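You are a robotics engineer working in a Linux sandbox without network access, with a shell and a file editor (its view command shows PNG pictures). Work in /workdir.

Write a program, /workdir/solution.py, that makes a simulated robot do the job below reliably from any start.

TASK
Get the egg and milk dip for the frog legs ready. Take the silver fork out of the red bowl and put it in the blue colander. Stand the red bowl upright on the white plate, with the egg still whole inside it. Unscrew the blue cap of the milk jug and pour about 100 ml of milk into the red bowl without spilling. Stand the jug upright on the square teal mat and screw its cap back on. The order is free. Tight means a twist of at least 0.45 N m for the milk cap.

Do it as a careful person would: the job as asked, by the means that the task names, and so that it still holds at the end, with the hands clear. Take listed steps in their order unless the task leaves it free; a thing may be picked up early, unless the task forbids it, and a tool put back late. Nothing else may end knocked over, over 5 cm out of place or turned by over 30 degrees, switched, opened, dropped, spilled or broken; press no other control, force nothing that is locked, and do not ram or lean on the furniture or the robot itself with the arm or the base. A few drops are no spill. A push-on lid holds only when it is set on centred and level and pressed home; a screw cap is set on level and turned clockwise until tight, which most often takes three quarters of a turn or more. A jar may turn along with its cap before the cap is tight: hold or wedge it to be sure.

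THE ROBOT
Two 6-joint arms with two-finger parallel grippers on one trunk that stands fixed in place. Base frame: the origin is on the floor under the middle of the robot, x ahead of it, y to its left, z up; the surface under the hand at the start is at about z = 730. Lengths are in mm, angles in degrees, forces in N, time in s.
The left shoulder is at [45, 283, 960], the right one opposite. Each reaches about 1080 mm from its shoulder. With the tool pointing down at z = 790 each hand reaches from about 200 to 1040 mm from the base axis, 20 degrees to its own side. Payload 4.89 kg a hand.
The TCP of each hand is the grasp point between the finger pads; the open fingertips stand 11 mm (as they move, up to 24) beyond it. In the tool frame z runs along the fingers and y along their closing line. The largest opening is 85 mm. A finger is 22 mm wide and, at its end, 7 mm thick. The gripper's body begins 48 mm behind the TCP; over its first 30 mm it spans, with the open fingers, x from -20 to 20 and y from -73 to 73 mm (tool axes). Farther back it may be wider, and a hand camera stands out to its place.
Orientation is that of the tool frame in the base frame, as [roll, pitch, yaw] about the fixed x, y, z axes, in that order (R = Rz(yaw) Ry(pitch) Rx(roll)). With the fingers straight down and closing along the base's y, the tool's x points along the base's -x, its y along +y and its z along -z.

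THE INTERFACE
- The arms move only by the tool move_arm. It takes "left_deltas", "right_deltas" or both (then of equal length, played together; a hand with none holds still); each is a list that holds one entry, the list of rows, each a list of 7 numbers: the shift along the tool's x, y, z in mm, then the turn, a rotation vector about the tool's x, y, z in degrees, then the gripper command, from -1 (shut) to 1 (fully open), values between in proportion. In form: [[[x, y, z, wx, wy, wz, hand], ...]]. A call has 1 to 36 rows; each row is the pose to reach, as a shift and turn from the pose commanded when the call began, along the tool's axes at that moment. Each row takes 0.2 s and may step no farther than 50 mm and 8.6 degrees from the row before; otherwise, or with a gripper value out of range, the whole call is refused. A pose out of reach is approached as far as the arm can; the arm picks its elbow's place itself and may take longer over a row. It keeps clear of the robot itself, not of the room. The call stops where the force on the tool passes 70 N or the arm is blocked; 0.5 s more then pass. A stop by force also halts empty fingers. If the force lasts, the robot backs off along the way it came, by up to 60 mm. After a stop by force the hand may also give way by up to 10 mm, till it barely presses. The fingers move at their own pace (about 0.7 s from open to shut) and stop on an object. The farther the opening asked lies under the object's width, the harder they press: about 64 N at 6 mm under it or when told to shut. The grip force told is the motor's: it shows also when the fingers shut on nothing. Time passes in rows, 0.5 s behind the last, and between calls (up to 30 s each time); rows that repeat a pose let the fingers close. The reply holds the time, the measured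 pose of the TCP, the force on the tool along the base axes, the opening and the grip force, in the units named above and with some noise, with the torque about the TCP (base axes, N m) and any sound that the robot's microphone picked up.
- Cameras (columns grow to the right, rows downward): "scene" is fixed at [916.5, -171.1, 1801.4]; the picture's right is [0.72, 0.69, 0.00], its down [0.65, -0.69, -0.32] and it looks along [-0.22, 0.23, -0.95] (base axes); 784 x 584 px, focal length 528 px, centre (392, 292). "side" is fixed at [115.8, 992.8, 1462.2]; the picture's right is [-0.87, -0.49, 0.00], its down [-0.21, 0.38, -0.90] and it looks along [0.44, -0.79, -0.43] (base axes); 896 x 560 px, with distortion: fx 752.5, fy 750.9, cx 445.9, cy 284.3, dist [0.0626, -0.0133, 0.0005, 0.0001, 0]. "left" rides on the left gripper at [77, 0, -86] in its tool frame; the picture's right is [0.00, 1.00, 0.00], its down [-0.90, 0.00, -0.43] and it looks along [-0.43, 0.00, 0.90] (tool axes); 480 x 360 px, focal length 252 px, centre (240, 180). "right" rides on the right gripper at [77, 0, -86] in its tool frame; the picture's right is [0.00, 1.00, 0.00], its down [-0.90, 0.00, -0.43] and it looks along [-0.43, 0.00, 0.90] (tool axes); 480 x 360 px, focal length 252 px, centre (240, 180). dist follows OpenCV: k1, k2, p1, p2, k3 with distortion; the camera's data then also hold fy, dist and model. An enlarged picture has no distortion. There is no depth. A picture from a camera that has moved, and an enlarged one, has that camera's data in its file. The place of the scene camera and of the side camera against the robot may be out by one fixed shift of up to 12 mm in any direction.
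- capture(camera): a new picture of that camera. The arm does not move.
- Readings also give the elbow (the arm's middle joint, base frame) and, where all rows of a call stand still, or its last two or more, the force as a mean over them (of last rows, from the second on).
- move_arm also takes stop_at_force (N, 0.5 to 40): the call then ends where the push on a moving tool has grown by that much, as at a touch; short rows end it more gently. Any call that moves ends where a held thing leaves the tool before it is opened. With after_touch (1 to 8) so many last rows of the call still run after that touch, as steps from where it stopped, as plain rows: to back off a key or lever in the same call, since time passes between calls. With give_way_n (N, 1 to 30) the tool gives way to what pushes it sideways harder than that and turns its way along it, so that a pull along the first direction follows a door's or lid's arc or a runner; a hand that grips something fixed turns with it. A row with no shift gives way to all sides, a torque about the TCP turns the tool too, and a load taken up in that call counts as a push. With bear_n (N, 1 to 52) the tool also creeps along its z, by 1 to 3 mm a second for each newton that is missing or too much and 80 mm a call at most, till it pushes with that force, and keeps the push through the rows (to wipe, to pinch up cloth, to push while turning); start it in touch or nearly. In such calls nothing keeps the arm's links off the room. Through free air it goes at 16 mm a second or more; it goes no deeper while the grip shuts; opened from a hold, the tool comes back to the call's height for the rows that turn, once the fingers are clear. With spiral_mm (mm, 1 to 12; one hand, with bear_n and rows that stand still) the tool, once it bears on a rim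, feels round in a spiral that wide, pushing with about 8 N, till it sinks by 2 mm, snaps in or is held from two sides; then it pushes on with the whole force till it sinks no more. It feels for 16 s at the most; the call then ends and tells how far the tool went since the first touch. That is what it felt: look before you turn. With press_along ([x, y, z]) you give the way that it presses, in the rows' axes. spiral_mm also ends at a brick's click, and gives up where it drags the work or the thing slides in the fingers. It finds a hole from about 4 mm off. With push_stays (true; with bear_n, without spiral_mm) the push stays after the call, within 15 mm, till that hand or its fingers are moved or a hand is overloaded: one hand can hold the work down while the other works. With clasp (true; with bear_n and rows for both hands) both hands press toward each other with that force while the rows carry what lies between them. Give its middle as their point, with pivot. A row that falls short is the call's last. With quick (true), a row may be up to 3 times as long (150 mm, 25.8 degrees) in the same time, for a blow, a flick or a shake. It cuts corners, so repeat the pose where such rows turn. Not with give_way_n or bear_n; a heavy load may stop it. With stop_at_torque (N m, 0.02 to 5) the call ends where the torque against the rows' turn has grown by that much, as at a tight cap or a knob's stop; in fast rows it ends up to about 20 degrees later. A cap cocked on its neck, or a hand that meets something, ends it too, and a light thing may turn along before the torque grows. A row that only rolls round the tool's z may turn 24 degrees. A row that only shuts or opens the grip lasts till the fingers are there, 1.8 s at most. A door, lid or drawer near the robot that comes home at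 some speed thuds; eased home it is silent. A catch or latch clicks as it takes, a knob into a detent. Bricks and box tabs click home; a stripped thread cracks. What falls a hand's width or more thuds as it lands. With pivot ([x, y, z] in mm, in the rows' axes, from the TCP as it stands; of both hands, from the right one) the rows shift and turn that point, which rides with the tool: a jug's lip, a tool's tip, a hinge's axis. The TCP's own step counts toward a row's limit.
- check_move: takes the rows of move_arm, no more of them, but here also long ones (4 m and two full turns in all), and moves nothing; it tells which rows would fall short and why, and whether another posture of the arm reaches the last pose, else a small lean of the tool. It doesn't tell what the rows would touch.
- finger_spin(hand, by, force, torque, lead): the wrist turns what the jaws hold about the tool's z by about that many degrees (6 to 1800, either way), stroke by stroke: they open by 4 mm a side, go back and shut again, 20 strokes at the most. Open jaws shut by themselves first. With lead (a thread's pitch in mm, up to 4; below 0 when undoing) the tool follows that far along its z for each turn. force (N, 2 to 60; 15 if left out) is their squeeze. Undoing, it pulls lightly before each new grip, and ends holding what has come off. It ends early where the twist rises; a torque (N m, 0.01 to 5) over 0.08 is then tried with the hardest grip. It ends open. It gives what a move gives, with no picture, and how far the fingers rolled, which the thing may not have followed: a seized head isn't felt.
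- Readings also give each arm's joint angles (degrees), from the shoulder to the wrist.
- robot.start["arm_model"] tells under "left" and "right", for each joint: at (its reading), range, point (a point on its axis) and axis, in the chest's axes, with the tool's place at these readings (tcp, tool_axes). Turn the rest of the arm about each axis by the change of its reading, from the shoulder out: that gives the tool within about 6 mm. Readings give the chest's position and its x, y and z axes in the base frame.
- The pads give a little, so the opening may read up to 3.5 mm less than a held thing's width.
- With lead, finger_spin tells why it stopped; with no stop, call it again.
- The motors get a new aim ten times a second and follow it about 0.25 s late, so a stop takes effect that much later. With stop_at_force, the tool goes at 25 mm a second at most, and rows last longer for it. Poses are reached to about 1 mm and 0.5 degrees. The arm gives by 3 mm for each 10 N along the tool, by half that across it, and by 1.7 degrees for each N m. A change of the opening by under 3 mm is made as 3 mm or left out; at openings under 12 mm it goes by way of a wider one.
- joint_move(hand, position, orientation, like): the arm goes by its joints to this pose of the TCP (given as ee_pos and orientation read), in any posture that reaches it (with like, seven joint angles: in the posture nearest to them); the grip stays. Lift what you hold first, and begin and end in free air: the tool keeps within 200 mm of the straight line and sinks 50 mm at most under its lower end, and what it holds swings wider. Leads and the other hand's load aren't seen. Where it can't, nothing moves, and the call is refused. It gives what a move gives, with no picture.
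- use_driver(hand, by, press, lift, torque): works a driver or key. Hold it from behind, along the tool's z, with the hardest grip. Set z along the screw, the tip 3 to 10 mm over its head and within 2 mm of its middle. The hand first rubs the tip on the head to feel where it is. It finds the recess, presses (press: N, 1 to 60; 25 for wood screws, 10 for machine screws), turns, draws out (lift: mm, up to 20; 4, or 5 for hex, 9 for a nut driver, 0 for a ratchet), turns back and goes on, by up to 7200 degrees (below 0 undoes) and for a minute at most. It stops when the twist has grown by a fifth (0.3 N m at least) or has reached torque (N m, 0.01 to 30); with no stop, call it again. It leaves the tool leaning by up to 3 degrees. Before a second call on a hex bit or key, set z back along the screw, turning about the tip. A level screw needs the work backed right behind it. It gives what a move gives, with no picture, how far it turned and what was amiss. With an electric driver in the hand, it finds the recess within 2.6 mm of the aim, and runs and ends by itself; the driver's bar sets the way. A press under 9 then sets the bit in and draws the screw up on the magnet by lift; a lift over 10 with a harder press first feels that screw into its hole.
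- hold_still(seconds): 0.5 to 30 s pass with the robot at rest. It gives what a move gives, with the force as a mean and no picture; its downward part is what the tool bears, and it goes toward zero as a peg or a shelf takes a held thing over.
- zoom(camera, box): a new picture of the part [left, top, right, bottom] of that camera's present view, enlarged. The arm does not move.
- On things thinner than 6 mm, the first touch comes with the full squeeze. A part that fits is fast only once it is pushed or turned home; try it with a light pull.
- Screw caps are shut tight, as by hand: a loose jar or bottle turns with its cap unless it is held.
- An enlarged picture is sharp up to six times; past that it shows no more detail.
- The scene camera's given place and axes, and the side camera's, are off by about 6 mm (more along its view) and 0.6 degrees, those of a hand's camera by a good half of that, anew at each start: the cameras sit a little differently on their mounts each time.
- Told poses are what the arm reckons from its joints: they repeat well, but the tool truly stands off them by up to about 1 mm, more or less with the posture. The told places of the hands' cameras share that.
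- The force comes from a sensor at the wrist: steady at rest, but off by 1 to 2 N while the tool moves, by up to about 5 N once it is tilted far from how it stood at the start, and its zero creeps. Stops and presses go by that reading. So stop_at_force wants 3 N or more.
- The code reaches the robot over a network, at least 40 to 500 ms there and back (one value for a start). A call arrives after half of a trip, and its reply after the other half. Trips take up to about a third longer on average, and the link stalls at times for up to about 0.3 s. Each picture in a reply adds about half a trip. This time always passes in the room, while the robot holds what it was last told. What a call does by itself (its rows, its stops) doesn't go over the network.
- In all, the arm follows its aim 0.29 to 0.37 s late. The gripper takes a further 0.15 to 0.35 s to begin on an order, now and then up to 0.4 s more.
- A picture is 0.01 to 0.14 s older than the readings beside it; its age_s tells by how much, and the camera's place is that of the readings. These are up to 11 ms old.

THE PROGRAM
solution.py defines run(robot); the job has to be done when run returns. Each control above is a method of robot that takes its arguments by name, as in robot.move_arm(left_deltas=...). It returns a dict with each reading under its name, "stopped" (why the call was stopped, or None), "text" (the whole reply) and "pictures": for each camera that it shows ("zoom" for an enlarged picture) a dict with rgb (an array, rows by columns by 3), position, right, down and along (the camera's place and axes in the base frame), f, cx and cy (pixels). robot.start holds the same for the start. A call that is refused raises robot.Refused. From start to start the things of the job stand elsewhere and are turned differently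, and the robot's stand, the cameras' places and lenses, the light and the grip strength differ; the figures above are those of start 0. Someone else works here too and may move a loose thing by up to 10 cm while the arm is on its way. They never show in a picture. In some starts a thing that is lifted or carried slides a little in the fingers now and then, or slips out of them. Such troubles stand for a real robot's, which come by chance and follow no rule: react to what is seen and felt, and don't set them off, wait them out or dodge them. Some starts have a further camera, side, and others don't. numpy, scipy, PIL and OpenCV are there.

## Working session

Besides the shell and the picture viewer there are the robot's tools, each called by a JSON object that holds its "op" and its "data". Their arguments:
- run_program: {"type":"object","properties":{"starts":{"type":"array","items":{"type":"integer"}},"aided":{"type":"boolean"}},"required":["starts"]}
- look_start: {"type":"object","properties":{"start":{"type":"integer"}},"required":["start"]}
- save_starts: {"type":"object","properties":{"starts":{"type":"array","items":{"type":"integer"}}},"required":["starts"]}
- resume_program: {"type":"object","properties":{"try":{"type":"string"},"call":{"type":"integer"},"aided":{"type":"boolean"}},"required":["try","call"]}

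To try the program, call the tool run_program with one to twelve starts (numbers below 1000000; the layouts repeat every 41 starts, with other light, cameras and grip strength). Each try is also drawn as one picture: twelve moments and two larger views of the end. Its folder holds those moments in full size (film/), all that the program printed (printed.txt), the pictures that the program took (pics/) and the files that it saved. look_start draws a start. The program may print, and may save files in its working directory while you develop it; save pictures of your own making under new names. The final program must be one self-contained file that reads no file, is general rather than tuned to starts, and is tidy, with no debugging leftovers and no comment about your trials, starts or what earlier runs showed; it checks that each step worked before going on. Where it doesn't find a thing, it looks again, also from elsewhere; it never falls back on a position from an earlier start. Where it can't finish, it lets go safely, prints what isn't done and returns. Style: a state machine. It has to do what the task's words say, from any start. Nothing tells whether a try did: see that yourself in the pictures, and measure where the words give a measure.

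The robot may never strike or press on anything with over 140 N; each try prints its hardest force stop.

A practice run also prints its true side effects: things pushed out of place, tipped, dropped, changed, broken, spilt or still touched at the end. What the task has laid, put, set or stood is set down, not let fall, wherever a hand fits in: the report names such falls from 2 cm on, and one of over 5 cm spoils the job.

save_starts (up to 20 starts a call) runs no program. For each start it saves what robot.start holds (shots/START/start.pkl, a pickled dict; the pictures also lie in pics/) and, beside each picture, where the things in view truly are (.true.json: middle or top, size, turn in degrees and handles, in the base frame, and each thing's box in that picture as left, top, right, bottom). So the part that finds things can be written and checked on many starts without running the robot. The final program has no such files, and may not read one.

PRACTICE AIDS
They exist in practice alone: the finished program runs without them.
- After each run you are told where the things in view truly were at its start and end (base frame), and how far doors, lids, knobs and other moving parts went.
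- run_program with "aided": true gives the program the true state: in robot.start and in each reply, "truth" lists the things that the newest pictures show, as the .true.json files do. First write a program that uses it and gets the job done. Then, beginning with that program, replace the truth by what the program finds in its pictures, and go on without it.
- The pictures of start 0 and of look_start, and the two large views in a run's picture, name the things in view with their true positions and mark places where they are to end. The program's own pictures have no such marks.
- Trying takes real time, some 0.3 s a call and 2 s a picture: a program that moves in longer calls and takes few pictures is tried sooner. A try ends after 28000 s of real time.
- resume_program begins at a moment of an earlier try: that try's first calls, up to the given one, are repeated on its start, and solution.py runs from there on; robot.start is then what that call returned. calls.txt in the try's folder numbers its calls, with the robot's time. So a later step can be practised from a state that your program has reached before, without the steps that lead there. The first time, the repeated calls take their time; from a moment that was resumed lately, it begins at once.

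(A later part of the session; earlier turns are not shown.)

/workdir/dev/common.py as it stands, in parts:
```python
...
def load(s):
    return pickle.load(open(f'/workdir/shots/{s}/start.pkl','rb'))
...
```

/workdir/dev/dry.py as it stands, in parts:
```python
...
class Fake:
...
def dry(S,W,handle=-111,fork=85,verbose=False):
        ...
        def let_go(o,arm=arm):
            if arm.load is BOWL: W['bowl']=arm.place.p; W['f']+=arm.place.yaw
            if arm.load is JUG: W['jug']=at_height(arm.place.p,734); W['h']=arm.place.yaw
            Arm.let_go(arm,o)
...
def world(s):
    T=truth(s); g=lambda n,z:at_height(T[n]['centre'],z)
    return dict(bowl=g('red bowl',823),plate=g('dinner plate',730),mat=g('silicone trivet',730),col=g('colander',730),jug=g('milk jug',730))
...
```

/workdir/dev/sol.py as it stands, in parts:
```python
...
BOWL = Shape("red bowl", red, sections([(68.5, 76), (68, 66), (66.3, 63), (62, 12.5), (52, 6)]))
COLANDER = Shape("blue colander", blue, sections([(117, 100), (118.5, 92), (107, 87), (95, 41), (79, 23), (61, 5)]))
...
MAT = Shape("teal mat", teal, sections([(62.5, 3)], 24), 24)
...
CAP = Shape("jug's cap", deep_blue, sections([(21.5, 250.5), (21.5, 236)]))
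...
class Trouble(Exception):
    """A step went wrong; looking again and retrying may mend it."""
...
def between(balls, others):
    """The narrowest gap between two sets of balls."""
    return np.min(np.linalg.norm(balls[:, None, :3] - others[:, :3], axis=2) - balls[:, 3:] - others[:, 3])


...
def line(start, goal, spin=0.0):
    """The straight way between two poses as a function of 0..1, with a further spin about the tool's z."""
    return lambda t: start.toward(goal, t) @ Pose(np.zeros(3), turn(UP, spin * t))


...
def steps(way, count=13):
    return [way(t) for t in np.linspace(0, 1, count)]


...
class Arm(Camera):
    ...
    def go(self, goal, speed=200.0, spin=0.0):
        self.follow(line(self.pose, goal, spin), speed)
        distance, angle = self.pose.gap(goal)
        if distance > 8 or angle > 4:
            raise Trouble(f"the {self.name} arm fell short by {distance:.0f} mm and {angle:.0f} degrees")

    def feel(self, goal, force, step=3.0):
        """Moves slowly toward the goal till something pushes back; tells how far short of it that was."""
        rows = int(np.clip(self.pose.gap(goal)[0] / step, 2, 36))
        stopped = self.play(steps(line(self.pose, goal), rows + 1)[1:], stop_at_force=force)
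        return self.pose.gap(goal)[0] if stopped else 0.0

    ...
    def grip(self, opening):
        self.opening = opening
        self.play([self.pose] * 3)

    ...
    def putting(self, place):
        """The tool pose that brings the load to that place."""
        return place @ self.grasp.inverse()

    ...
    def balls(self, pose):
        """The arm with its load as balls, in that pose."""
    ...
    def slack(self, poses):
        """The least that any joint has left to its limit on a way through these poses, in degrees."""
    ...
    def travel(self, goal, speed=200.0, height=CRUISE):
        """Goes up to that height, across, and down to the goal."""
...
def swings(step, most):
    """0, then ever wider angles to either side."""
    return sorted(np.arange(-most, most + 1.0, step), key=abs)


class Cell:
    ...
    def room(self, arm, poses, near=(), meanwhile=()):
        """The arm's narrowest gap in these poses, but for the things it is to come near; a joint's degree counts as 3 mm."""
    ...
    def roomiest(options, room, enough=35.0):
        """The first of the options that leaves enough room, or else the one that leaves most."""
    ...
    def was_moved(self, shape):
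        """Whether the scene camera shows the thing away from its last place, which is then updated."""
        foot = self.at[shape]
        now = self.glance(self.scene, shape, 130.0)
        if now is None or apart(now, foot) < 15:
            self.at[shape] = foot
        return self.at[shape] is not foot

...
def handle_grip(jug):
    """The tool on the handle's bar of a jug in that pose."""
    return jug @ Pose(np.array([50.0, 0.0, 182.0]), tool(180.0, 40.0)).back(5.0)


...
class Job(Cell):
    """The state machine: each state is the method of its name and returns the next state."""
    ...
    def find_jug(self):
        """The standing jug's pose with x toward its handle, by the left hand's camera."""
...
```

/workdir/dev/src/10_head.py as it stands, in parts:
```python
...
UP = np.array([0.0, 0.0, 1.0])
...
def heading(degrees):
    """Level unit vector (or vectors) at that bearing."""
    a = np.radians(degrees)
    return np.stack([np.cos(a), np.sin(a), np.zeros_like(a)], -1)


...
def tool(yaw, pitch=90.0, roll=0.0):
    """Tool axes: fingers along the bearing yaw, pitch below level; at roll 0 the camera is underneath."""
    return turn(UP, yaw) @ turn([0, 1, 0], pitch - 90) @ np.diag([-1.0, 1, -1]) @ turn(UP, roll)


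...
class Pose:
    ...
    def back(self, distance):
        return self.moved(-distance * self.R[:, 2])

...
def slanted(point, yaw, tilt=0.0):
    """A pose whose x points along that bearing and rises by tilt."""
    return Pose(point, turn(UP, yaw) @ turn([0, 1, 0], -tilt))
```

```bash
cd /workdir/dev; cat src/60_cell.py src/70_job.py
```

```text
# ---------------------------------------------------------------- the table and what stands on it

MAT_TOP = TABLE + 4
PLATE_WELL = TABLE + 6
HEIGHTS = {BOWL: (TABLE, TABLE + 50, TABLE + 100, TABLE + 150), COLANDER: (TABLE,), PLATE: (TABLE,), MAT: (TABLE,),
           CAP: (TABLE, MAT_TOP + 4), MOUTH: (TABLE, MAT_TOP)}
SURE = {BOWL: 0.5, COLANDER: 0.5, PLATE: 0.45, MAT: 0.3, CAP: 0.5, MOUTH: 0.55}
ROBOT_PARTS = ((np.zeros(3), 100.0, 2000.0), (np.array([-3000.0, 0.0, 0.0]), 3180.0, 830.0))


def swings(step, most):
    """0, then ever wider angles to either side."""
    return sorted(np.arange(-most, most + 1.0, step), key=abs)


class Cell:
    """Keeps track of where things stand, and picks poses and viewpoints that leave the arms room."""

    def __init__(self, robot):
        self.link = Link(robot)
        self.left, self.right = Arm(self.link, "left", 1), Arm(self.link, "right", -1)
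        self.scene = Camera(self.link, "scene")
        self.at = {}

    def room(self, arm, poses, near=(), meanwhile=()):
        """The arm's narrowest gap in these poses, but for the things it is to come near; a joint's degree counts as 3 mm."""
        slack = arm.slack(poses)
        if slack < 0:
            return slack
        other = self.left if arm is self.right else self.right
        balls = np.vstack([arm.balls(pose) for pose in poses])
        things = [(at_height(foot, 0), max(shape.radius, 60), foot[2] + shape.top)
                  for shape, foot in self.at.items() if shape not in near]
        return min(3 * slack, *(beside(balls, *cylinder) for cylinder in (*ROBOT_PARTS, *things)),
                   *(between(balls, other.balls(pose)) for pose in (other.pose, *meanwhile)))

    @staticmethod
    def roomiest(options, room, enough=35.0):
        """The first of the options that leaves enough room, or else the one that leaves most."""
        best, most = None, 5.0
        for option in options:
            gap = room(option)
            if gap >= enough:
                return option
            if gap > most:
                best, most = option, gap
        if best is None:
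            raise Trouble("no pose leaves the arm room")
        return best

    def vantage(self, arm, point, distance, pitch=80.0, aside=0.0):
        yaw = arm.facing(point) + aside
        options = (aimed(point, yaw + swing, pitch - drop, distance) for drop in (0, 10, 20, 30) for swing in swings(25, 75))
        return self.roomiest(options, lambda pose: self.room(arm, [pose]))

    def glance(self, camera, shape, within=25.0):
        """The thing's place as the camera sees it now near its last one, which is then updated; or None."""
        foot = self.at[shape]
        seen = find(camera.zoom(foot + shape.top * UP, 1.15 * shape.radius + within), shape, HEIGHTS[shape], foot, within)
        if seen.score < SURE[shape]:
            return None
        self.at[shape] = seen.foot
        return seen.foot

    def still_there(self, camera, shape):
        """The thing's place by a last look before the fingers go in."""
        before = self.at[shape]
        foot = self.glance(camera, shape, 20.0)
        if foot is None or apart(foot, before) > 12:
            raise Trouble(f"the {shape.name} is no longer where it was")
        return foot

    def was_moved(self, shape):
        """Whether the scene camera shows the thing away from its last place, which is then updated."""
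        foot = self.at[shape]
        now = self.glance(self.scene, shape, 130.0)
        if now is None or apart(now, foot) < 15:
            self.at[shape] = foot
        return self.at[shape] is not foot

    def sweep(self, arm):
        """Pictures of the whole table: from the scene camera, then from the hand in several places."""
        arm.travel(arm.rest)
        yield self.scene.look()
        for x, y in ((450, 250), (450, -150), (750, -150), (750, 250)):
            arm.travel(self.vantage(arm, np.array([x, y * arm.side, TABLE + 100]), 450.0, 65.0))
            yield arm.look()

    def search(self, arm, shape):
        for view in self.sweep(arm):
            seen = find(view, shape, HEIGHTS[shape])
            if seen.score > SURE[shape]:
                self.at[shape] = seen.foot
                return
        raise Trouble(f"the {shape.name} is nowhere to be seen")

    def locate(self, arm, shape, pitch=80.0):
        """Where the thing stands now, seen from near by with that hand's camera, which stays there."""
        for aside in (0.0, 0.0, 50.0, -50.0):
            if shape not in self.at:
                self.search(arm, shape)
            guess = self.at[shape]
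            arm.travel(self.vantage(arm, guess + shape.top * UP, 180.0 + 1.4 * shape.radius, pitch, aside))
            foot = self.glance(arm, shape, 35.0)
            if foot is not None and apart(foot, guess) < 35:
                return foot
            seen = find(arm.look(), shape, HEIGHTS[shape], guess)
            if seen.score > SURE[shape]:
                self.at[shape] = seen.foot
            elif aside:
                self.search(arm, shape)
        raise Trouble(f"the {shape.name} can't be made out")

    def align(self, arm, shape):
        """Finds how the hand's camera really sits on its mount by looking at one thing from four sides."""
        top = self.locate(arm, shape) + shape.top * UP
        views, points = [], []
        for aside, distance in ((-100.0, 300.0), (-35.0, 420.0), (35.0, 300.0), (100.0, 420.0)):
            arm.travel(self.vantage(arm, top, distance, 75.0, aside))
            view = arm.zoom(top, 1.5 * shape.radius)
            seen = find(view, shape, HEIGHTS[shape], top, 25.0)
            if seen.score > 0.6:
                views.append(view)
                points.append(fit(view, shape, seen.foot, seen.yaw).foot + shape.top * UP)
        mount, point, misfit = calibrate(views, points, top[2]) if len(views) > 2 else (SAME, top, math.inf)
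        if misfit > 2.5:
            raise Trouble(f"the views of the {shape.name} don't agree")
        arm.mount = arm.mount @ mount
        self.at[shape] = point - shape.top * UP


# ---------------------------------------------------------------- the job

MILK = 100.0
LIP = np.array([-18.0, 0.0, 248.0])
WAIT_TILT, FIRST_TILT, LAST_TILT = 60.0, 78.0, 112.0
JUG_CARRY = 860.0
CAP_GRIP = 257.5
CAP_TORQUE = 0.75
THREAD_PITCH = 3.5
TRIES = 5


def millilitres(level):
    return max(0.0, 7.9 * (level - 7.0))


def rim_grip(bowl, side, roll):
    """The tool on the bowl's rim at that bearing, leaning as the wall does."""
    return Pose(bowl + 65.5 * heading(side) + 72 * UP, tool(side + 180, 83.0, roll))


def fork_grip(fork, roll):
    return Pose(fork.p + 8 * fork.R[:, 2], fork.R @ tool(0.0, 90.0, roll))


def cap_grip(jug, yaw, pitch=90.0):
    R = tool(yaw, pitch)
    return Pose(jug + (CAP_GRIP - 21) * UP + (90 - pitch) / 10 * UP - 21 * R[:, 2], R)


def handle_grip(jug):
    """The tool on the handle's bar of a jug in that pose."""
    return jug @ Pose(np.array([50.0, 0.0, 182.0]), tool(180.0, 40.0)).back(5.0)


def pouring(bowl, yaw, tilt):
    """The jug tipped toward that bearing with its lip over the bowl, as low as it clears the rim and the table."""
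    R = slanted(np.zeros(3), yaw + 180, tilt).R
    offset = -20 * heading(yaw)
    points = (JUG.points - LIP) @ R.T + offset
    floor = np.interp(np.linalg.norm(points[:, :2], axis=1), (75, 115), (bowl[2] + BOWL.top + 18, TABLE + 60))
    return Pose(at_height(bowl + offset, np.max(floor - points[:, 2])) - R @ LIP, R)


def carried(jug):
    """That pose of the jug at the height where it passes over the other things."""
    return jug.moved((JUG_CARRY - (jug @ JUG.points)[:, 2].min()) * UP)


class State(Enum):
    PLAN = auto()
    SURVEY = auto()
    TAKE_BOWL = auto()
    STAND_BOWL = auto()
    TAKE_FORK = auto()
    LAY_FORK = auto()
    TAKE_JUG = auto()
    STAND_JUG = auto()
    HOLD_JUG = auto()
    UNSCREW = auto()
    POUR = auto()
    RETURN_JUG = auto()
    SCREW_ON = auto()
    REVIEW = auto()
    RECOVER = auto()
    GIVE_UP = auto()
    DONE = auto()


class Goal(Enum):
    BOWL = "the bowl on the plate"
    FORK = "the fork in the colander"
    JUG = "the jug on the mat"
    MILK = "the milk in the bowl"
    CAP = "the cap tight again"


class Job(Cell):
    """The state machine: each state is the method of its name and returns the next state."""

    def __init__(self, robot):
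        super().__init__(robot)
        self.done = set()
        self.surveyed = False
        self.jug_top = CAP
        self.setbacks = Counter()

    def run(self):
        state = State.PLAN
        while state is not State.DONE:
            try:
                state = getattr(self, state.name.lower())()
            except Trouble as trouble:
                print(f"{state.name}: {trouble}")
                self.setbacks[state] += 1
                state = State.RECOVER if self.setbacks[state] < TRIES else State.GIVE_UP
        missing = [goal.value for goal in Goal if goal not in self.done]
        print("Not done: " + ", ".join(missing) if missing else "The dip is ready.")

    def plan(self):
        """Picks the next step from what is done and what the hands hold."""
        left, right, done = self.left.load, self.right.load, self.done
        if not self.surveyed:
            return State.SURVEY
        if Goal.BOWL not in done:
            return State.STAND_BOWL if right is BOWL else State.TAKE_BOWL
        if Goal.FORK not in done:
            return State.LAY_FORK if FORK in (left, right) else State.TAKE_FORK
        if Goal.JUG not in done and self.jug_top is CAP and right is not JUG:
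            return State.STAND_JUG if left is JUG else State.TAKE_JUG
        if Goal.CAP in done:
            return State.REVIEW
        if right is not JUG:
            return State.HOLD_JUG
        if self.jug_top is CAP:
            return State.UNSCREW
        if Goal.MILK not in done:
            return State.POUR
        return State.SCREW_ON if Goal.JUG in done else State.RETURN_JUG

    def survey(self):
        for arm in (self.left, self.right):
            arm.travel(arm.rest)
        view = self.scene.look()
        for shape in (BOWL, COLANDER, PLATE, MAT, CAP):
            seen = find(view, shape, HEIGHTS[shape])
            if seen.score > SURE[shape]:
                self.at[shape] = seen.foot
        shifts = []
        for arm, shape in ((self.left, MAT), (self.right, PLATE)):
            self.align(arm, shape)
            arm.travel(arm.rest)
            foot = self.at[shape]
            seemed = self.glance(self.scene, shape, 60.0)
            shifts += [] if seemed is None else [foot - seemed]
            self.at[shape] = foot
        if shifts:
            self.scene.mount = self.scene.mount.moved(np.mean(shifts, axis=0) @ view.pose.R)
            self.scene.whole = self.scene.look()
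        self.surveyed = True
        return State.PLAN

    # ------------------------------------------------------------ the bowl

    def take_bowl(self):
        arm = self.right
        self.left.travel(self.left.rest)
        bowl = self.locate(arm, BOWL)
        fork = fork_in_bowl(arm.zoom(bowl + 60 * UP, 100.0), bowl)
        sides = [arm.facing(bowl) + 180 + swing for swing in swings(20, 180)]
        options = [(side, roll) for side in sides for roll in (90.0, -90.0)
                   if fork is None or abs(wrap(side - bearing(fork.p - bowl))) > 55]
        grip = self.roomiest(options, lambda option: self.room(
            arm, [rim_grip(bowl, *option), rim_grip(bowl + 80 * UP, *option)], (BOWL, PLATE)))
        arm.grip(38.0)
        arm.travel(rim_grip(bowl, *grip).back(70.0))
        bowl = self.still_there(arm, BOWL)
        arm.reach(rim_grip(bowl, *grip))
        arm.take(BOWL, Pose(bowl, np.eye(3)), 6.4)
        del self.at[BOWL]
        arm.go(arm.pose.moved(75 * UP), 60.0)
        return State.STAND_BOWL

    def stand_bowl(self):
        arm, watcher = self.right, self.left
        if PLATE not in self.at:
            self.search(watcher, PLATE)
        self.was_moved(PLATE)
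        hover = at_height(self.at[PLATE], PLATE_WELL + 45)
        poses = (arm.putting(slanted(hover, arm.place.yaw + swing)) for swing in swings(20, 160))
        arm.travel(self.roomiest(poses, lambda pose: self.room(arm, steps(line(arm.pose, pose), 5), (PLATE, COLANDER))),
                   110.0, arm.pose.p[2])
        plate = self.locate(watcher, PLATE, 50.0)
        if apart(plate, hover) > 25:
            watcher.travel(watcher.rest)
            raise Trouble("the plate has been moved")
        arm.regard(watcher, BOWL)
        short = arm.lower(Pose(at_height(plate, PLATE_WELL), arm.place.R), 4.0)
        if abs(short) > 6:
            raise Trouble(f"the bowl came to rest {short:.0f} mm off the plate's well")
        self.at[BOWL] = arm.place.p
        arm.let_go(32.0)
        arm.go(arm.pose.back(70.0), 100.0)
        bowl = self.glance(watcher, BOWL)
        if bowl is None or apart(bowl, plate) > 10 or abs(bowl[2] - PLATE_WELL) > 6:
            raise Trouble("the bowl doesn't stand in the middle of the plate")
        self.done.add(Goal.BOWL)
        watcher.travel(watcher.rest)
        return State.PLAN

    # ------------------------------------------------------------ the fork

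    def take_fork(self):
        self.locate(self.right, COLANDER)
        bowl = self.locate(self.right, BOWL, 88.0)
        view = self.right.zoom(bowl + 60 * UP, 100.0)
        if egg_in_bowl(view, bowl) is None:
            print("The egg isn't to be seen in the bowl.")
        fork = fork_in_bowl(view, bowl)
        if fork is None:
            raise Trouble("the fork isn't to be seen in the bowl")
        fork = fork @ SAME.moved([20.0, 0.0, 0.0])
        arm = self.right
        roll = self.roomiest((0.0, 180.0), lambda roll: self.room(arm, [fork_grip(fork, roll)], (BOWL, PLATE)))
        arm.grip(38.0)
        arm.travel(fork_grip(fork, roll).back(70.0))
        fork = fork.moved(at_height(self.still_there(arm, BOWL) - bowl, 0))
        arm.reach(fork_grip(fork, roll))
        arm.take(FORK, fork, 14.0)
        arm.go(arm.pose.moved(120 * UP), 80.0)
        return State.LAY_FORK

    def lay_fork(self):
        arm = self.right
        self.was_moved(COLANDER)
        colander = self.at[COLANDER]
        places = (slanted(colander + 68 * heading(180 + swing) + 57 * UP, 180 + swing, 11.0) for swing in swings(30, 150))
        place = self.roomiest(places, lambda place: self.room(
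            arm, steps(line(arm.pose, arm.putting(place.moved(100 * UP))), 7) + [arm.putting(place)], (COLANDER, BOWL, PLATE)))
        arm.travel(arm.putting(place.moved(100 * UP)), 150.0, arm.pose.p[2])
        if self.was_moved(COLANDER):
            raise Trouble("the colander has been moved")
        arm.go(arm.putting(place.moved(45 * UP)), 100.0)
        if arm.feel(arm.putting(place), 3.0) > 25:
            raise Trouble("the fork met something above the colander's bottom")
        arm.let_go(30.0)
        arm.go(arm.pose.back(90.0), 100.0)
        colander = self.locate(arm, COLANDER)
        if fork_in_colander(arm.zoom(colander + 35 * UP, 110.0), colander) is None:
            raise Trouble("the fork isn't to be seen in the colander")
        self.done.add(Goal.FORK)
        arm.travel(arm.rest)
        return State.PLAN

    # ------------------------------------------------------------ the jug

    def find_jug(self):
        """The standing jug's pose with x toward its handle, by the left hand's camera."""
        for pitch in (80.0, 65.0, 50.0):
            foot = self.locate(self.left, self.jug_top, pitch)
            yaw = handle_bearing(self.left.zoom(foot + 170 * UP, 110.0), foot)
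            if yaw is not None:
                return slanted(foot, yaw)
        raise Trouble("the jug's handle can't be made out")

    def jug_places(self):
        """Poses of the jug on the mat, those first that turn its handle to the right hand."""
        mat = at_height(self.at[MAT], MAT_TOP)
        return [slanted(mat, self.right.facing(mat) + 180 + swing) for swing in swings(15, 45)]

    def check_jug_on_mat(self):
        jug = self.locate(self.left, self.jug_top, 55.0)
        mat = self.glance(self.left, MAT, 110.0)
        if mat is None or apart(jug, mat) > 22:
            raise Trouble("the jug doesn't stand on the middle of the mat")
        self.done.add(Goal.JUG)

    def take_jug(self):
        arm = self.left
        self.right.travel(self.right.rest)
        jug = self.find_jug()
        options = [(arm.facing(jug.p) + swing, pitch) for pitch in (70.0, 60.0, 50.0) for swing in swings(20, 60)]
        grip = self.roomiest(options, lambda option: self.room(
            arm, [cap_grip(jug.p, *option), cap_grip(jug.p + 60 * UP, *option)], (CAP,)), 15.0)
        arm.grip(70.0)
        arm.travel(cap_grip(jug.p, *grip).back(85.0))
        jug = Pose(self.still_there(arm, CAP), jug.R)
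        arm.reach(cap_grip(jug.p, *grip))
        arm.take(JUG, jug, 42.8)
        del self.at[CAP]
        arm.go(arm.pose.moved(60 * UP), 60.0)
        return State.STAND_JUG

    def stand_jug(self):
        arm = self.left
        if MAT not in self.at:
            self.search(self.right, MAT)
        self.was_moved(MAT)
        start = arm.place

        def route(place, rise, aside):
            goal = Pose(at_height(place.p, TABLE + rise), place.R)
            first = Pose(at_height(start.p, TABLE + rise), start.R)
            via = first.toward(goal, 0.5).moved(aside * np.cross(UP, heading(bearing(goal.p - first.p))))
            return [arm.putting(pose) for pose in (first, via, goal)]

        routes = (route(place, rise, aside) for rise in (60.0, 130.0) for place in self.jug_places() for aside in swings(50, 150))
        way = self.roomiest(routes, lambda way: self.room(arm, steps(through(way), 15)), 12.0)
        arm.go(way[0], 80.0)
        arm.follow(through(way), 110.0)
        if self.was_moved(MAT):
            raise Trouble("the mat has been moved")
        self.set_jug_down(arm, 70.0)
        self.check_jug_on_mat()
        return State.PLAN

    def set_jug_down(self, arm, opening):
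        short = arm.lower(Pose(at_height(self.at[MAT], MAT_TOP), arm.place.R), 3.0)
        if not -9 < short < 25:
            raise Trouble(f"the jug came to rest {short:.0f} mm off the mat")
        self.at[self.jug_top] = at_height(arm.place.p, MAT_TOP)
        arm.let_go(opening)
        arm.go(arm.pose.back(70.0), 100.0)

    def hold_jug(self):
        arm = self.right
        jug = self.find_jug()
        grip = handle_grip(jug)
        if self.room(arm, steps(line(arm.pose, grip.back(70.0)), 7) + [grip], (self.jug_top,)) < 5:
            if self.jug_top is CAP:
                self.done.discard(Goal.JUG)
            raise Trouble("the jug's handle is out of the right hand's reach")
        arm.grip(47.0)
        arm.go(grip.back(70.0))
        jug = Pose(self.still_there(self.left, self.jug_top), jug.R)
        arm.reach(handle_grip(jug))
        arm.take(JUG, jug, 15.7)
        return State.PLAN

    def over_cap(self, jug):
        """The left hand's grip on the cap from straight above."""
        arm = self.left
        grips = (cap_grip(jug, arm.facing(jug) + swing) for swing in swings(30, 90))
        return self.roomiest(grips, lambda grip: self.room(arm, [grip.back(85.0)], (CAP, MOUTH)))

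    def unscrew(self):
        arm = self.left
        grip = self.over_cap(self.locate(arm, CAP))
        arm.grip(62.0)
        arm.travel(grip.back(85.0))
        jug = self.still_there(arm, CAP)
        arm.reach(Pose(jug + CAP_GRIP * UP, grip.R))
        stop, _ = arm.spin(by=-720.0, force=50.0, lead=-THREAD_PITCH)
        if "come off" not in stop:
            raise Trouble(f"the cap didn't come off: {stop}")
        arm.take(CAP, Pose(arm.pose.p - CAP_GRIP * UP, np.eye(3)), 42.8)
        self.at[MOUTH], self.jug_top = self.at.pop(CAP), MOUTH
        arm.go(arm.pose.back(60.0), 50.0)
        self.locate(arm, MOUTH, 88.0)
        return State.PLAN

    def carry_jug(self, goal):
        """Brings the open jug by its handle to that pose, over the other things."""
        arm = self.right
        start = arm.place
        arm.go(arm.putting(carried(start)), 80.0)
        arm.follow(lambda t: arm.putting(carried(start.toward(goal, t))), 110.0)

    def pour(self):
        arm, watcher = self.right, self.left
        watcher.travel(watcher.rest)
        self.was_moved(BOWL)
        bowl = self.at[BOWL]
        self.at.pop(MOUTH, None)
        self.done.discard(Goal.JUG)

        def tipping(yaw):
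            return [arm.putting(pouring(bowl, yaw, tilt)) for tilt in (WAIT_TILT, FIRST_TILT, 95.0, LAST_TILT)]

        yaws = [yaw for yaw in arm.facing(bowl) + np.array(swings(10, 90)) if -10 < yaw < 100]
        yaw = self.roomiest(yaws, lambda yaw: self.room(arm, tipping(yaw), (BOWL, PLATE, MAT)))
        self.carry_jug(pouring(bowl, yaw, WAIT_TILT))
        posts = (aimed(bowl + 40 * UP, yaw - 90 + swing, pitch, distance)
                 for distance in (400.0, 480.0) for pitch in (48.0, 56.0) for swing in swings(15, 60))
        watcher.travel(self.roomiest(posts, lambda post: self.room(watcher, [post], meanwhile=tipping(yaw))))
        if self.glance(watcher, BOWL, 110.0) is None or apart(self.at[BOWL], bowl) > 25:
            raise Trouble("the bowl isn't under the jug")
        bowl = self.still_there(watcher, BOWL)
        try:
            self.dose(bowl, yaw)
        finally:
            if arm.holds():
                self.tip(bowl, yaw, WAIT_TILT, 90.0)
        self.done.add(Goal.MILK)
        watcher.travel(watcher.rest)
        return State.PLAN

    def tip(self, bowl, yaw, tilt, speed):
        arm = self.right
        now = math.degrees(math.acos(arm.place.R[2, 2]))
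        off = arm.place.p - pouring(bowl, yaw, now).p
        arm.follow(lambda t: arm.putting(pouring(bowl, yaw, now + t * (tilt - now)).moved((1 - t) * off)), speed)

    def dose(self, bowl, yaw):
        """Tips the jug bit by bit while the left camera gauges the milk; tips it back for each exact reading."""
        def gauge():
            view = self.left.zoom(bowl + 40 * UP, 90.0)
            level = milk_level(view, bowl)
            print(f"   t {self.link.readings['time']:.1f} tilt {tilt:.1f} level {level:.1f} ml {millilitres(level):.0f}")
            return millilitres(level), self.link.readings["time"]

        tilt = FIRST_TILT
        volume, then = gauge()
        while volume < MILK - 7:
            self.tip(bowl, yaw, tilt, 60.0)
            flow = 0.0
            while volume + 1.5 * flow < MILK - 3:
                if flow < 5:
                    tilt += 0.4 if volume else 0.8
                    if tilt > LAST_TILT:
                        raise Trouble(f"the jug gave only {volume:.0f} ml")
                    self.right.play([self.right.putting(pouring(bowl, yaw, tilt))])
                else:
                    self.link.wait(0.5)
                before, earlier = volume, then
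                volume, then = gauge()
                flow = (volume - before) / (then - earlier)
            self.tip(bowl, yaw, tilt - 10, 120.0)
            self.link.wait(4.0)
            volume, then = gauge()
            tilt -= 0.4
        print(f"Poured about {volume:.0f} ml.")

    def return_jug(self):
        arm = self.right
        self.left.travel(self.left.rest)
        self.at.pop(MOUTH, None)
        self.was_moved(MAT)
        self.carry_jug(self.roomiest(self.jug_places(), lambda place: self.room(arm, [arm.putting(place)], (MAT,))))
        if self.was_moved(MAT):
            raise Trouble("the mat has been moved")
        self.set_jug_down(arm, 47.0)
        self.check_jug_on_mat()
        return State.PLAN

    def screw_on(self):
        arm = self.left
        if arm.load is not CAP:
            raise Trouble("the cap isn't in the hand")
        jug = self.locate(arm, MOUTH, 88.0)
        arm.travel(self.over_cap(jug).back(85.0))
        arm.regard(arm, CAP)
        short = arm.lower(Pose(jug + 3 * UP, arm.place.R), 5.0)
        if abs(short) > 5:
            raise Trouble(f"the cap came to rest {short:.0f} mm off its seat")
        arm.load = None
        self.at[CAP], self.jug_top = self.at.pop(MOUTH), CAP
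        stop, rolled = arm.spin(by=900.0, force=40.0, lead=THREAD_PITCH, torque=CAP_TORQUE)
        arm.let_go(65.0)
        arm.go(arm.pose.back(70.0), 100.0)
        if "torque asked for" not in stop or rolled < 120:
            raise Trouble(f"the cap didn't run down its thread: {rolled:.0f} degrees, {stop}")
        self.right.let_go(47.0)
        self.right.go(self.right.pose.back(70.0), 100.0)
        if self.locate(arm, CAP)[2] > MAT_TOP + 2:
            raise Trouble("the cap stands too high")
        self.done.add(Goal.CAP)
        return State.PLAN

    # ------------------------------------------------------------ the end, and setbacks

    def review(self):
        """With the hands clear, looks whether the bowl and the jug still stand where they belong."""
        for arm in (self.left, self.right):
            arm.travel(arm.rest)
        for goal, shapes in ((Goal.BOWL, (BOWL, PLATE)), (Goal.JUG, (CAP, MAT))):
            for shape in shapes:
                self.was_moved(shape)
            if apart(*(self.at[shape] for shape in shapes)) > 25:
                self.done.discard(goal)
                raise Trouble(f"no longer true: {goal.value}")
        return State.DONE

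    def recover(self):
        """Frees and withdraws the empty hands."""
        for arm in (self.left, self.right):
            if not arm.holds():
                arm.let_go(max(arm.width + 15, 40.0))
                if arm.pose.p[2] < CRUISE - 40:
                    arm.go(arm.pose.back(50.0), 80.0)
                arm.travel(arm.rest)
        return State.PLAN

    def give_up(self):
        """Puts back what the hands hold where they took it, and clears them away."""
        for arm in (self.right, self.left):
            with suppress(Trouble):
                if arm.holds():
                    if max(arm.place.gap(arm.taken_from)) > 10:
                        arm.travel(arm.putting(arm.taken_from.moved(40 * UP)), 110.0)
                    arm.lower(arm.taken_from, 4.0)
                arm.let_go(arm.width + 20)
                arm.go(arm.pose.back(50.0), 80.0)
            with suppress(Trouble):
                arm.travel(arm.rest)
        return State.DONE


def run(robot):
    Job(robot).run()
```

```bash
cd /workdir/dev; cat dry.py; cat build.py; cat common.py
```

```text
"""kinematic dry run with perception stubbed by truth"""
import sys, time, sol
from sol import *
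from common import load, truth
class Refused(Exception): pass
class Fake:
    Refused=Refused
    def __init__(s,S):
        s.start={k:v for k,v in S.items() if k!='pictures'}; s.P=S['pictures']; s.r=dict(s.start); s.n=0; s.job=None; s.worst={}; s.t=0
    def pose(s,h): return Pose(np.array(s.r[h+'_ee_pos'],float),Rotation.from_euler('xyz',s.r[h+'_orientation'],degrees=True).as_matrix())
    def rep(s,**k): s.n+=1; s.t+=0.8; s.r['time']=s.t; return {**s.r,'stopped':None,**k}
    def capture(s,camera): return s.rep(pictures={camera:s.P[camera]})
    def zoom(s,camera,box): return s.rep(pictures={'zoom':s.P[camera]})
    def hold_still(s,seconds): s.t+=seconds; return s.rep()
    def finger_spin(s,hand,by,**k): return s.rep(**{'stopped':'come off' if by<0 else 'torque asked for','fingers rolled':250})
    def move_arm(s,left_deltas=None,right_deltas=None,stop_at_force=None):
        h='left' if left_deltas else 'right'; rows=(left_deltas or right_deltas)[0]; assert len(rows)<=36,len(rows)
        P0=s.pose(h); last=P0; j=s.job; arm=getattr(j,h); oth=j.left if h=='right' else j.right
        if stop_at_force and arm.load in (BOWL,JUG,CAP): rows=rows[:-5]
        for r in rows:
            P=P0@Pose(np.array(r[:3]),Rotation.from_rotvec(r[3:6],degrees=True).as_matrix()); d,a=last.gap(P); assert d<=50 and a<=8.6,(d,a)
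            sl=arm.slack([last,P]); last=P; B=arm.balls(P); O=oth.balls(oth.pose)
            g={'slack':sl,'arms':between(B[:-2] if arm.load is None else arm.balls(P)[:34],O[:34]) if s.state in('UNSCREW','SCREW_ON') else between(B,O)}
            for n,(f,rad,top) in s.clutter.items(): g[n]=beside(B,np.array([*f,0.]),rad,top)
            for k,v in g.items():
                if v<s.worst.get(k,(1e9,))[0]: s.worst[k]=(round(v),s.state,h)
        s.t+=0.2*len(rows)
        s.r[h+'_ee_pos']=P.p.tolist(); s.r[h+'_orientation']=Rotation.from_matrix(P.R).as_euler('xyz',degrees=True).tolist()
        w=(r[6]+1)*42.5; s.r[h+'_grip_width']=w if w>1 else s.want[h]
        return s.rep()
def dry(S,W,handle=-111,fork=85,verbose=False):
    f=Fake(S); f.want={}; f.state=''; o=W['jug']-[856,282,730]; o=o[:2]
    f.clutter={'towel':(o+[837,527],75,1050),'whisk':(o+[715,584],35,975),'timer':(o+[510,450],30,780),'crate':(o+[1170,60],200,965),'stove':(o+[810,-275],215,818)}
    class J(Job):
        def glance(s,cam,shape,within=25):
            s.link.call('capture',camera='scene')
            s.at[shape]=W[{BOWL:'bowl',PLATE:'plate',MAT:'mat',COLANDER:'col',CAP:'jug',MOUTH:'jug'}[shape]].copy(); return s.at[shape]
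    def find_(view,shape,*a,**k): return Sighting(W[{BOWL:'bowl',PLATE:'plate',MAT:'mat',COLANDER:'col',CAP:'jug',MOUTH:'jug'}[shape]].copy(),0,1)
    sol.find=find_; sol.fit=lambda v,sh,foot,*a,**k:Sighting(foot,0,1); sol.calibrate=lambda v,p,z:(SAME,p[0],0)
    W['h']=handle; W['f']=fork; sol.handle_bearing=lambda v,ft:W['h']
    sol.fork_in_bowl=lambda v,b:slanted(b+67*heading(W['f'])+79*UP,W['f'],34); sol.egg_in_bowl=lambda v,b:b; sol.fork_in_colander=lambda v,c:SAME
    sol.milk_level=lambda v,b:(W.__setitem__('m',max(W.get('m',0),np.degrees(np.arccos(j.right.place.R[2,2]))-92)*1) or W['m']*3)
    j=J(f); f.job=j
    for arm in (j.left,j.right):
        def take(shape,place,width,arm=arm): f.want[arm.name]=width; Arm.take(arm,shape,place,width)
        def let_go(o,arm=arm):
            if arm.load is BOWL: W['bowl']=arm.place.p; W['f']+=arm.place.yaw
            if arm.load is JUG: W['jug']=at_height(arm.place.p,734); W['h']=arm.place.yaw
            Arm.let_go(arm,o)
        arm.take=take; arm.let_go=let_go
    for st in State:
        if st is not State.DONE:
            def wrapd(m=getattr(j,st.name.lower()),n=st.name):
                f.state=n; return m()
            setattr(j,st.name.lower(),wrapd)
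    sol.print=lambda *a:print('     ',*a) if not a[0].startswith(('   t','Poured','The dip')) else None
    j.run(); return f
def world(s):
    T=truth(s); g=lambda n,z:at_height(T[n]['centre'],z)
    return dict(bowl=g('red bowl',823),plate=g('dinner plate',730),mat=g('silicone trivet',730),col=g('colander',730),jug=g('milk jug',730))
if __name__=='__main__':
    for s in map(int,sys.argv[1:]) if len(sys.argv)>1 else range(41):
        t0=time.time(); f=dry(load(s),world(s)); print(s,f.n,round(f.t),{k:v for k,v in f.worst.items() if v[0]<(20 if k!='slack' else 1)},round(time.time()-t0))
import glob,sys
src=''.join(open(f).read() for f in sorted(glob.glob('/workdir/dev/src/*.py')))
open('/workdir/dev/sol.py','w').write(src)
if len(sys.argv)>1:
    extra=''.join(open(f).read() for f in sys.argv[1:] if f!='final')
    open('/workdir/solution.py','w').write(src+extra)
import pickle, json, numpy as np, cv2, os
def load(s):
    return pickle.load(open(f'/workdir/shots/{s}/start.pkl','rb'))
def truth(s):
    T={}
    for c in ['scene','left','right','side']:
        p=f'/workdir/shots/{s}/pics/000_{c}.true.json'
        if os.path.exists(p):
            for t in json.load(open(p))['things']:
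                T.setdefault(t['name'],t)
    return T
def sheet(ims,cols,path,scale=1):
    h=max(i.shape[0] for i in ims); w=max(i.shape[1] for i in ims)
    rows=(len(ims)+cols-1)//cols
    S=np.zeros((rows*h,cols*w,3),np.uint8)
    for k,i in enumerate(ims):
        S[k//cols*h:k//cols*h+i.shape[0],k%cols*w:k%cols*w+i.shape[1]]=i
    if scale!=1: S=cv2.resize(S,None,fx=scale,fy=scale,interpolation=cv2.INTER_AREA if scale<1 else cv2.INTER_CUBIC)
    cv2.imwrite(path,S[:,:,::-1])
```

```bash
cd /workdir/dev; python3 build.py; sed -i 's/s.worst\[k\]=(round(v),s.state,h)/s.worst[k]=(round(max(v,-999)),s.state,h)/' dry.py; timeout 500 python3 dry.py 0 1 2 3
```

```text
      LAY_FORK: no pose leaves the arm room
      LAY_FORK: no pose leaves the arm room
      LAY_FORK: no pose leaves the arm room
      LAY_FORK: no pose leaves the arm room
      LAY_FORK: no pose leaves the arm room
      Not done: the fork in the colander, the jug on the mat, the milk in the bowl, the cap tight again
0 115 272 {'stove': (13, 'TAKE_BOWL', 'right')} 2
1 293 571 {'slack': (-999, 'LAY_FORK', 'right'), 'stove': (13, 'TAKE_BOWL', 'right')} 3
      LAY_FORK: no pose leaves the arm room
      LAY_FORK: no pose leaves the arm room
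      LAY_FORK: no pose leaves the arm room
      LAY_FORK: no pose leaves the arm room
      LAY_FORK: no pose leaves the arm room
      Not done: the fork in the colander, the jug on the mat, the milk in the bowl, the cap tight again
2 118 282 {'stove': (13, 'TAKE_BOWL', 'right')} 2
      LAY_FORK: no pose leaves the arm room
      LAY_FORK: no pose leaves the arm room
      LAY_FORK: no pose leaves the arm room
      LAY_FORK: no pose leaves the arm room
      LAY_FORK: no pose leaves the arm room
      Not done: the fork in the colander, the jug on the mat, the milk in the bowl, the cap tight again
3 119 283 {'stove': (13, 'TAKE_BOWL', 'right')} 2
```

View /workdir/start0/pics/000_scene.png

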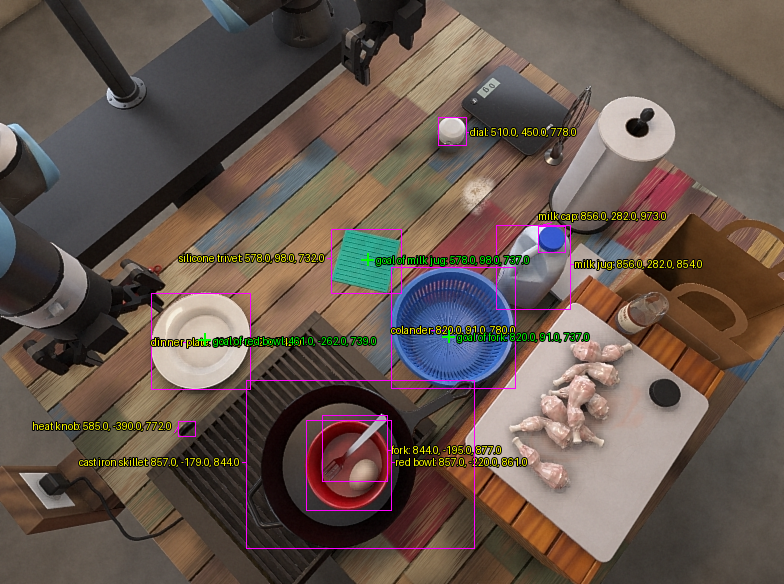

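```bash
cd /workdir/dev; python3 - <<'E'
import re
p='src/70_job.py'; s=open(p).read()
s=s.replace('''    return Pose(fork.p + 8 * fork.R[:, 2], fork.R @ tool(0.0, 90.0, roll))''','''    return (fork @ Pose(np.zeros(3), tool(180.0, 65.0, roll))).back(9.0)''')
old=s[s.index("        places = (slanted(colander + 68"):s.index("        arm.let_go(30.0)")]
new='''        poses = (arm.putting(slanted(colander + 68 * heading(side) + 57 * UP, side, tilt))
                 for tilt in (11.0, 5.0) for side in np.add(195, swings(15, 165)))
        pose = self.roomiest(poses, lambda pose: self.room(arm, [pose.back(110.0), pose], (COLANDER,)), 15.0)
        arm.travel(pose.back(110.0), 150.0)
        if self.was_moved(COLANDER):
            raise Trouble("the colander has been moved")
        arm.go(pose.back(45.0), 100.0)
        if arm.feel(pose, 3.0) > 25:
            raise Trouble("the fork met something above the colander's bottom")
'''
s=s.replace(old,new)
open(p,'w').write(s)
E
python3 build.py; timeout 560 python3 dry.py
```

```text
0 292 565 {'stove': (13, 'TAKE_BOWL', 'right')} 3
1 294 571 {'stove': (13, 'TAKE_BOWL', 'right')} 3
2 293 563 {'slack': (-999, 'POUR', 'left'), 'stove': (13, 'TAKE_BOWL', 'right')} 3
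3 296 575 {'stove': (13, 'TAKE_BOWL', 'right')} 3
4 293 566 {'stove': (13, 'TAKE_BOWL', 'right')} 3
      HOLD_JUG: the jug's handle is out of the right hand's reach
      HOLD_JUG: the jug's handle is out of the right hand's reach
      HOLD_JUG: the jug's handle is out of the right hand's reach
      HOLD_JUG: the jug's handle is out of the right hand's reach
      HOLD_JUG: the jug's handle is out of the right hand's reach
      Not done: the jug on the mat, the milk in the bowl, the cap tight again
5 261 536 {'stove': (13, 'TAKE_BOWL', 'right')} 3
6 293 560 {'stove': (13, 'TAKE_BOWL', 'right')} 3
      HOLD_JUG: the jug's handle is out of the right hand's reach
      HOLD_JUG: the jug's handle is out of the right hand's reach
      HOLD_JUG: the jug's handle is out of the right hand's reach
      HOLD_JUG: the jug's handle is out of the right hand's reach
      HOLD_JUG: the jug's handle is out of the right hand's reach
      Not done: the jug on the mat, the milk in the bowl, the cap tight again
7 261 534 {'stove': (13, 'TAKE_BOWL', 'right')} 3
8 296 574 {'stove': (13, 'TAKE_BOWL', 'right')} 3
      HOLD_JUG: the jug's handle is out of the right hand's reach
      HOLD_JUG: the jug's handle is out of the right hand's reach
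      HOLD_JUG: the jug's handle is out of the right hand's reach
      HOLD_JUG: the jug's handle is out of the right hand's reach
      HOLD_JUG: the jug's handle is out of the right hand's reach
      Not done: the jug on the mat, the milk in the bowl, the cap tight again
9 264 544 {'stove': (13, 'TAKE_BOWL', 'right')} 3
10 293 566 {'stove': (13, 'TAKE_BOWL', 'right')} 3
11 293 559 {'stove': (13, 'TAKE_BOWL', 'right')} 4
12 295 567 {'stove': (13, 'TAKE_BOWL', 'right')} 3
13 291 559 {'stove': (13, 'TAKE_BOWL', 'right')} 4
14 292 568 {'stove': (13, 'TAKE_BOWL', 'right')} 3
      HOLD_JUG: the jug's handle is out of the right hand's reach
      HOLD_JUG: the jug's handle is out of the right hand's reach
      HOLD_JUG: the jug's handle is out of the right hand's reach
      HOLD_JUG: the jug's handle is out of the right hand's reach
      HOLD_JUG: the jug's handle is out of the right hand's reach
      Not done: the jug on the mat, the milk in the bowl, the cap tight again
15 262 545 {'stove': (13, 'TAKE_BOWL', 'right')} 3
      HOLD_JUG: the jug's handle is out of the right hand's reach
      HOLD_JUG: the jug's handle is out of the right hand's reach
      HOLD_JUG: the jug's handle is out of the right hand's reach
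      HOLD_JUG: the jug's handle is out of the right hand's reach
      HOLD_JUG: the jug's handle is out of the right hand's reach
      Not done: the jug on the mat, the milk in the bowl, the cap tight again
16 261 533 {'stove': (13, 'TAKE_BOWL', 'right')} 3
17 295 562 {'stove': (13, 'TAKE_BOWL', 'right')} 3
18 297 577 {'stove': (13, 'TAKE_BOWL', 'right')} 3
      HOLD_JUG: the jug's handle is out of the right hand's reach
      HOLD_JUG: the jug's handle is out of the right hand's reach
      HOLD_JUG: the jug's handle is out of the right hand's reach
      HOLD_JUG: the jug's handle is out of the right hand's reach
      HOLD_JUG: the jug's handle is out of the right hand's reach
      Not done: the jug on the mat, the milk in the bowl, the cap tight again
19 261 531 {'stove': (13, 'TAKE_BOWL', 'right')} 3
20 293 557 {'stove': (13, 'TAKE_BOWL', 'right')} 4
21 295 573 {'stove': (13, 'TAKE_BOWL', 'right')} 3
22 293 568 {'stove': (13, 'TAKE_BOWL', 'right')} 3
23 293 566 {'stove': (13, 'TAKE_BOWL', 'right')} 3
      HOLD_JUG: the jug's handle is out of the right hand's reach
      HOLD_JUG: the jug's handle is out of the right hand's reach
      HOLD_JUG: the jug's handle is out of the right hand's reach
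      HOLD_JUG: the jug's handle is out of the right hand's reach
      HOLD_JUG: the jug's handle is out of the right hand's reach
      Not done: the jug on the mat, the milk in the bowl, the cap tight again
24 262 541 {'stove': (13, 'TAKE_BOWL', 'right')} 3
25 294 565 {'stove': (13, 'TAKE_BOWL', 'right')} 3
26 295 569 {'stove': (13, 'TAKE_BOWL', 'right')} 3
      HOLD_JUG: the jug's handle is out of the right hand's reach
      HOLD_JUG: the jug's handle is out of the right hand's reach
      HOLD_JUG: the jug's handle is out of the right hand's reach
      HOLD_JUG: the jug's handle is out of the right hand's reach
      HOLD_JUG: the jug's handle is out of the right hand's reach
      Not done: the jug on the mat, the milk in the bowl, the cap tight again
27 261 540 {'stove': (13, 'TAKE_BOWL', 'right')} 3
28 295 573 {'stove': (13, 'TAKE_BOWL', 'right')} 3
29 296 568 {'stove': (13, 'TAKE_BOWL', 'right')} 3
30 293 560 {'stove': (13, 'TAKE_BOWL', 'right')} 3
31 294 558 {'stove': (13, 'TAKE_BOWL', 'right')} 3
32 296 572 {'stove': (13, 'TAKE_BOWL', 'right')} 3
33 295 566 {'stove': (13, 'TAKE_BOWL', 'right')} 3
34 294 562 {'stove': (13, 'TAKE_BOWL', 'right')} 3
35 294 567 {'stove': (13, 'TAKE_BOWL', 'right')} 3
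36 295 570 {'stove': (13, 'TAKE_BOWL', 'right')} 3
37 295 571 {'slack': (0, 'LAY_FORK', 'right'), 'stove': (13, 'TAKE_BOWL', 'right')} 3
      HOLD_JUG: the jug's handle is out of the right hand's reach
      HOLD_JUG: the jug's handle is out of the right hand's reach
      HOLD_JUG: the jug's handle is out of the right hand's reach
      HOLD_JUG: the jug's handle is out of the right hand's reach
      HOLD_JUG: the jug's handle is out of the right hand's reach
      Not done: the jug on the mat, the milk in the bowl, the cap tight again
38 261 541 {'stove': (13, 'TAKE_BOWL', 'right')} 3
39 294 562 {'stove': (13, 'TAKE_BOWL', 'right')} 3
40 296 564 {'stove': (13, 'TAKE_BOWL', 'right')} 3
```

```bash
cd /workdir/dev; cat > d2.py <<'E'
from dry import *
import sol
orig=Job.hold_jug
def hj(self):
    arm=self.right; jug=self.find_jug(); grip=handle_grip(jug)
    W=steps(line(arm.pose,grip.back(70.)),7)+[grip]
    print(' mat',self.at[MAT].round(),'bowl',self.at[BOWL].round(),'yaw',round(jug.yaw),'rooms',[round(self.room(arm,[w],(CAP,))) for w in W],'slack',[round(arm.slack([w])) for w in W],'left',self.left.pose.p.round(), 'noother',[round(between(arm.balls(w),self.left.balls(self.left.pose))) for w in W])
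    raise SystemExit
Job.hold_jug=hj
for s in (5,7,9,15,16,19,24,27,38):
    try: dry(load(s),world(s))
    except SystemExit: pass
E
python3 d2.py
```

```text
 mat [397. 162. 730.] bowl [ 427. -144.  736.] yaw -132 rooms [24, 20, 70, 70, 66, 26, -12, 8] slack [57, 46, 36, 27, 22, 22, 29, 36] left [ 438.  148. 1108.] noother [330, 347, 317, 264, 202, 170, 148, 131]
 mat [412. 198. 730.] bowl [372. -43. 736.] yaw -131 rooms [24, 27, 70, 70, 66, 21, -6, 24] slack [57, 46, 36, 28, 25, 27, 35, 42] left [ 454.  188. 1108.] noother [363, 348, 344, 289, 220, 181, 152, 133]
 mat [366. 206. 730.] bowl [433. -73. 736.] yaw -127 rooms [24, 22, 70, 70, 56, 6, -33, -10] slack [57, 46, 36, 27, 23, 25, 33, 40] left [ 408.  196. 1108.] noother [340, 347, 342, 287, 217, 177, 149, 131]
 mat [412. 141. 730.] bowl [562. -64. 736.] yaw -134 rooms [24, 20, 70, 70, 65, 35, -1, 18] slack [57, 46, 36, 27, 22, 22, 27, 34] left [ 453.  125. 1108.] noother [328, 345, 305, 254, 196, 167, 148, 131]
 mat [373. 155. 730.] bowl [ 474. -348.  736.] yaw -130 rooms [24, 16, 70, 70, 62, 24, -20, -8] slack [57, 46, 36, 26, 21, 20, 26, 33] left [ 414.  139. 1108.] noother [310, 348, 309, 256, 195, 166, 146, 129]
 mat [402. 285. 730.] bowl [543.  78. 736.] yaw -126 rooms [24, 39, 70, 70, 43, 2, 3, 11] slack [57, 46, 37, 30, 29, 35, 46, 54] left [ 445.  285. 1108.] noother [349, 338, 401, 343, 258, 202, 154, 137]
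 mat [359. 139. 730.] bowl [ 402. -122.  736.] yaw -130 rooms [24, 11, 70, 70, 58, 28, -19, -16] slack [57, 46, 36, 26, 19, 18, 23, 30] left [ 399.  121. 1108.] noother [291, 340, 297, 245, 186, 160, 143, 128]
 mat [407. 112. 730.] bowl [ 472. -136.  736.] yaw -135 rooms [24, 15, 70, 70, 61, 42, 3, 16] slack [57, 46, 36, 27, 20, 19, 23, 30] left [ 446.   94. 1108.] noother [307, 330, 285, 236, 183, 160, 147, 130]
 mat [360. 182. 730.] bowl [497. -92. 736.] yaw -128 rooms [24, 18, 70, 70, 62, 13, -32, -17] slack [57, 46, 36, 27, 21, 22, 29, 36] left [ 401.  169. 1108.] noother [320, 349, 326, 271, 205, 171, 146, 130]
```

View /workdir/start0/pics/000_side.png

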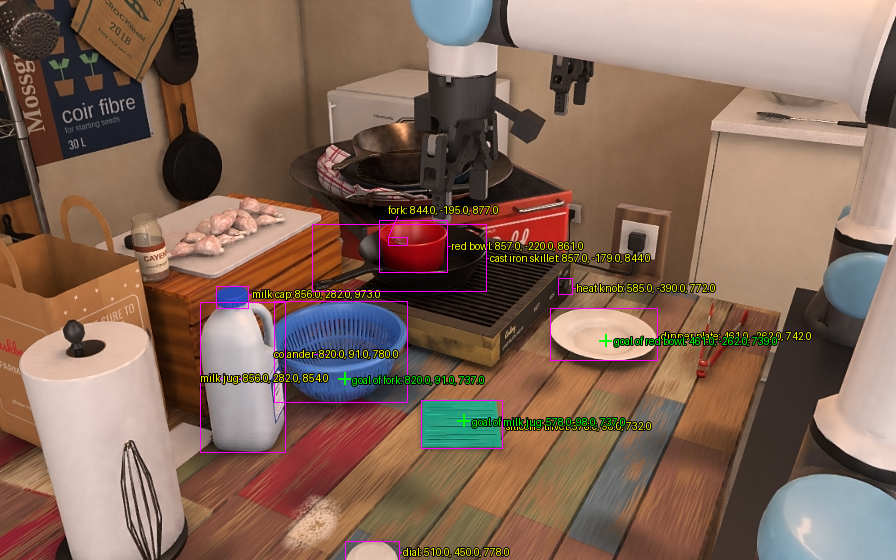

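```bash
cd /workdir; ls runs | tail -5; ls runs/009*; ls runs/009*/film | head -20
```

```text
012_start9
013_start0
013_start3
013_start5
013_start9
calls.txt
film
film.png
pics
printed.txt
solution.py
00_210s.png
01_222s.png
02_233s.png
03_233s.png
04_241s.png
05_255s.png
06_269s.png
07_284s.png
08_299s.png
09_299s.png
10_316s.png
11_330s.png
```

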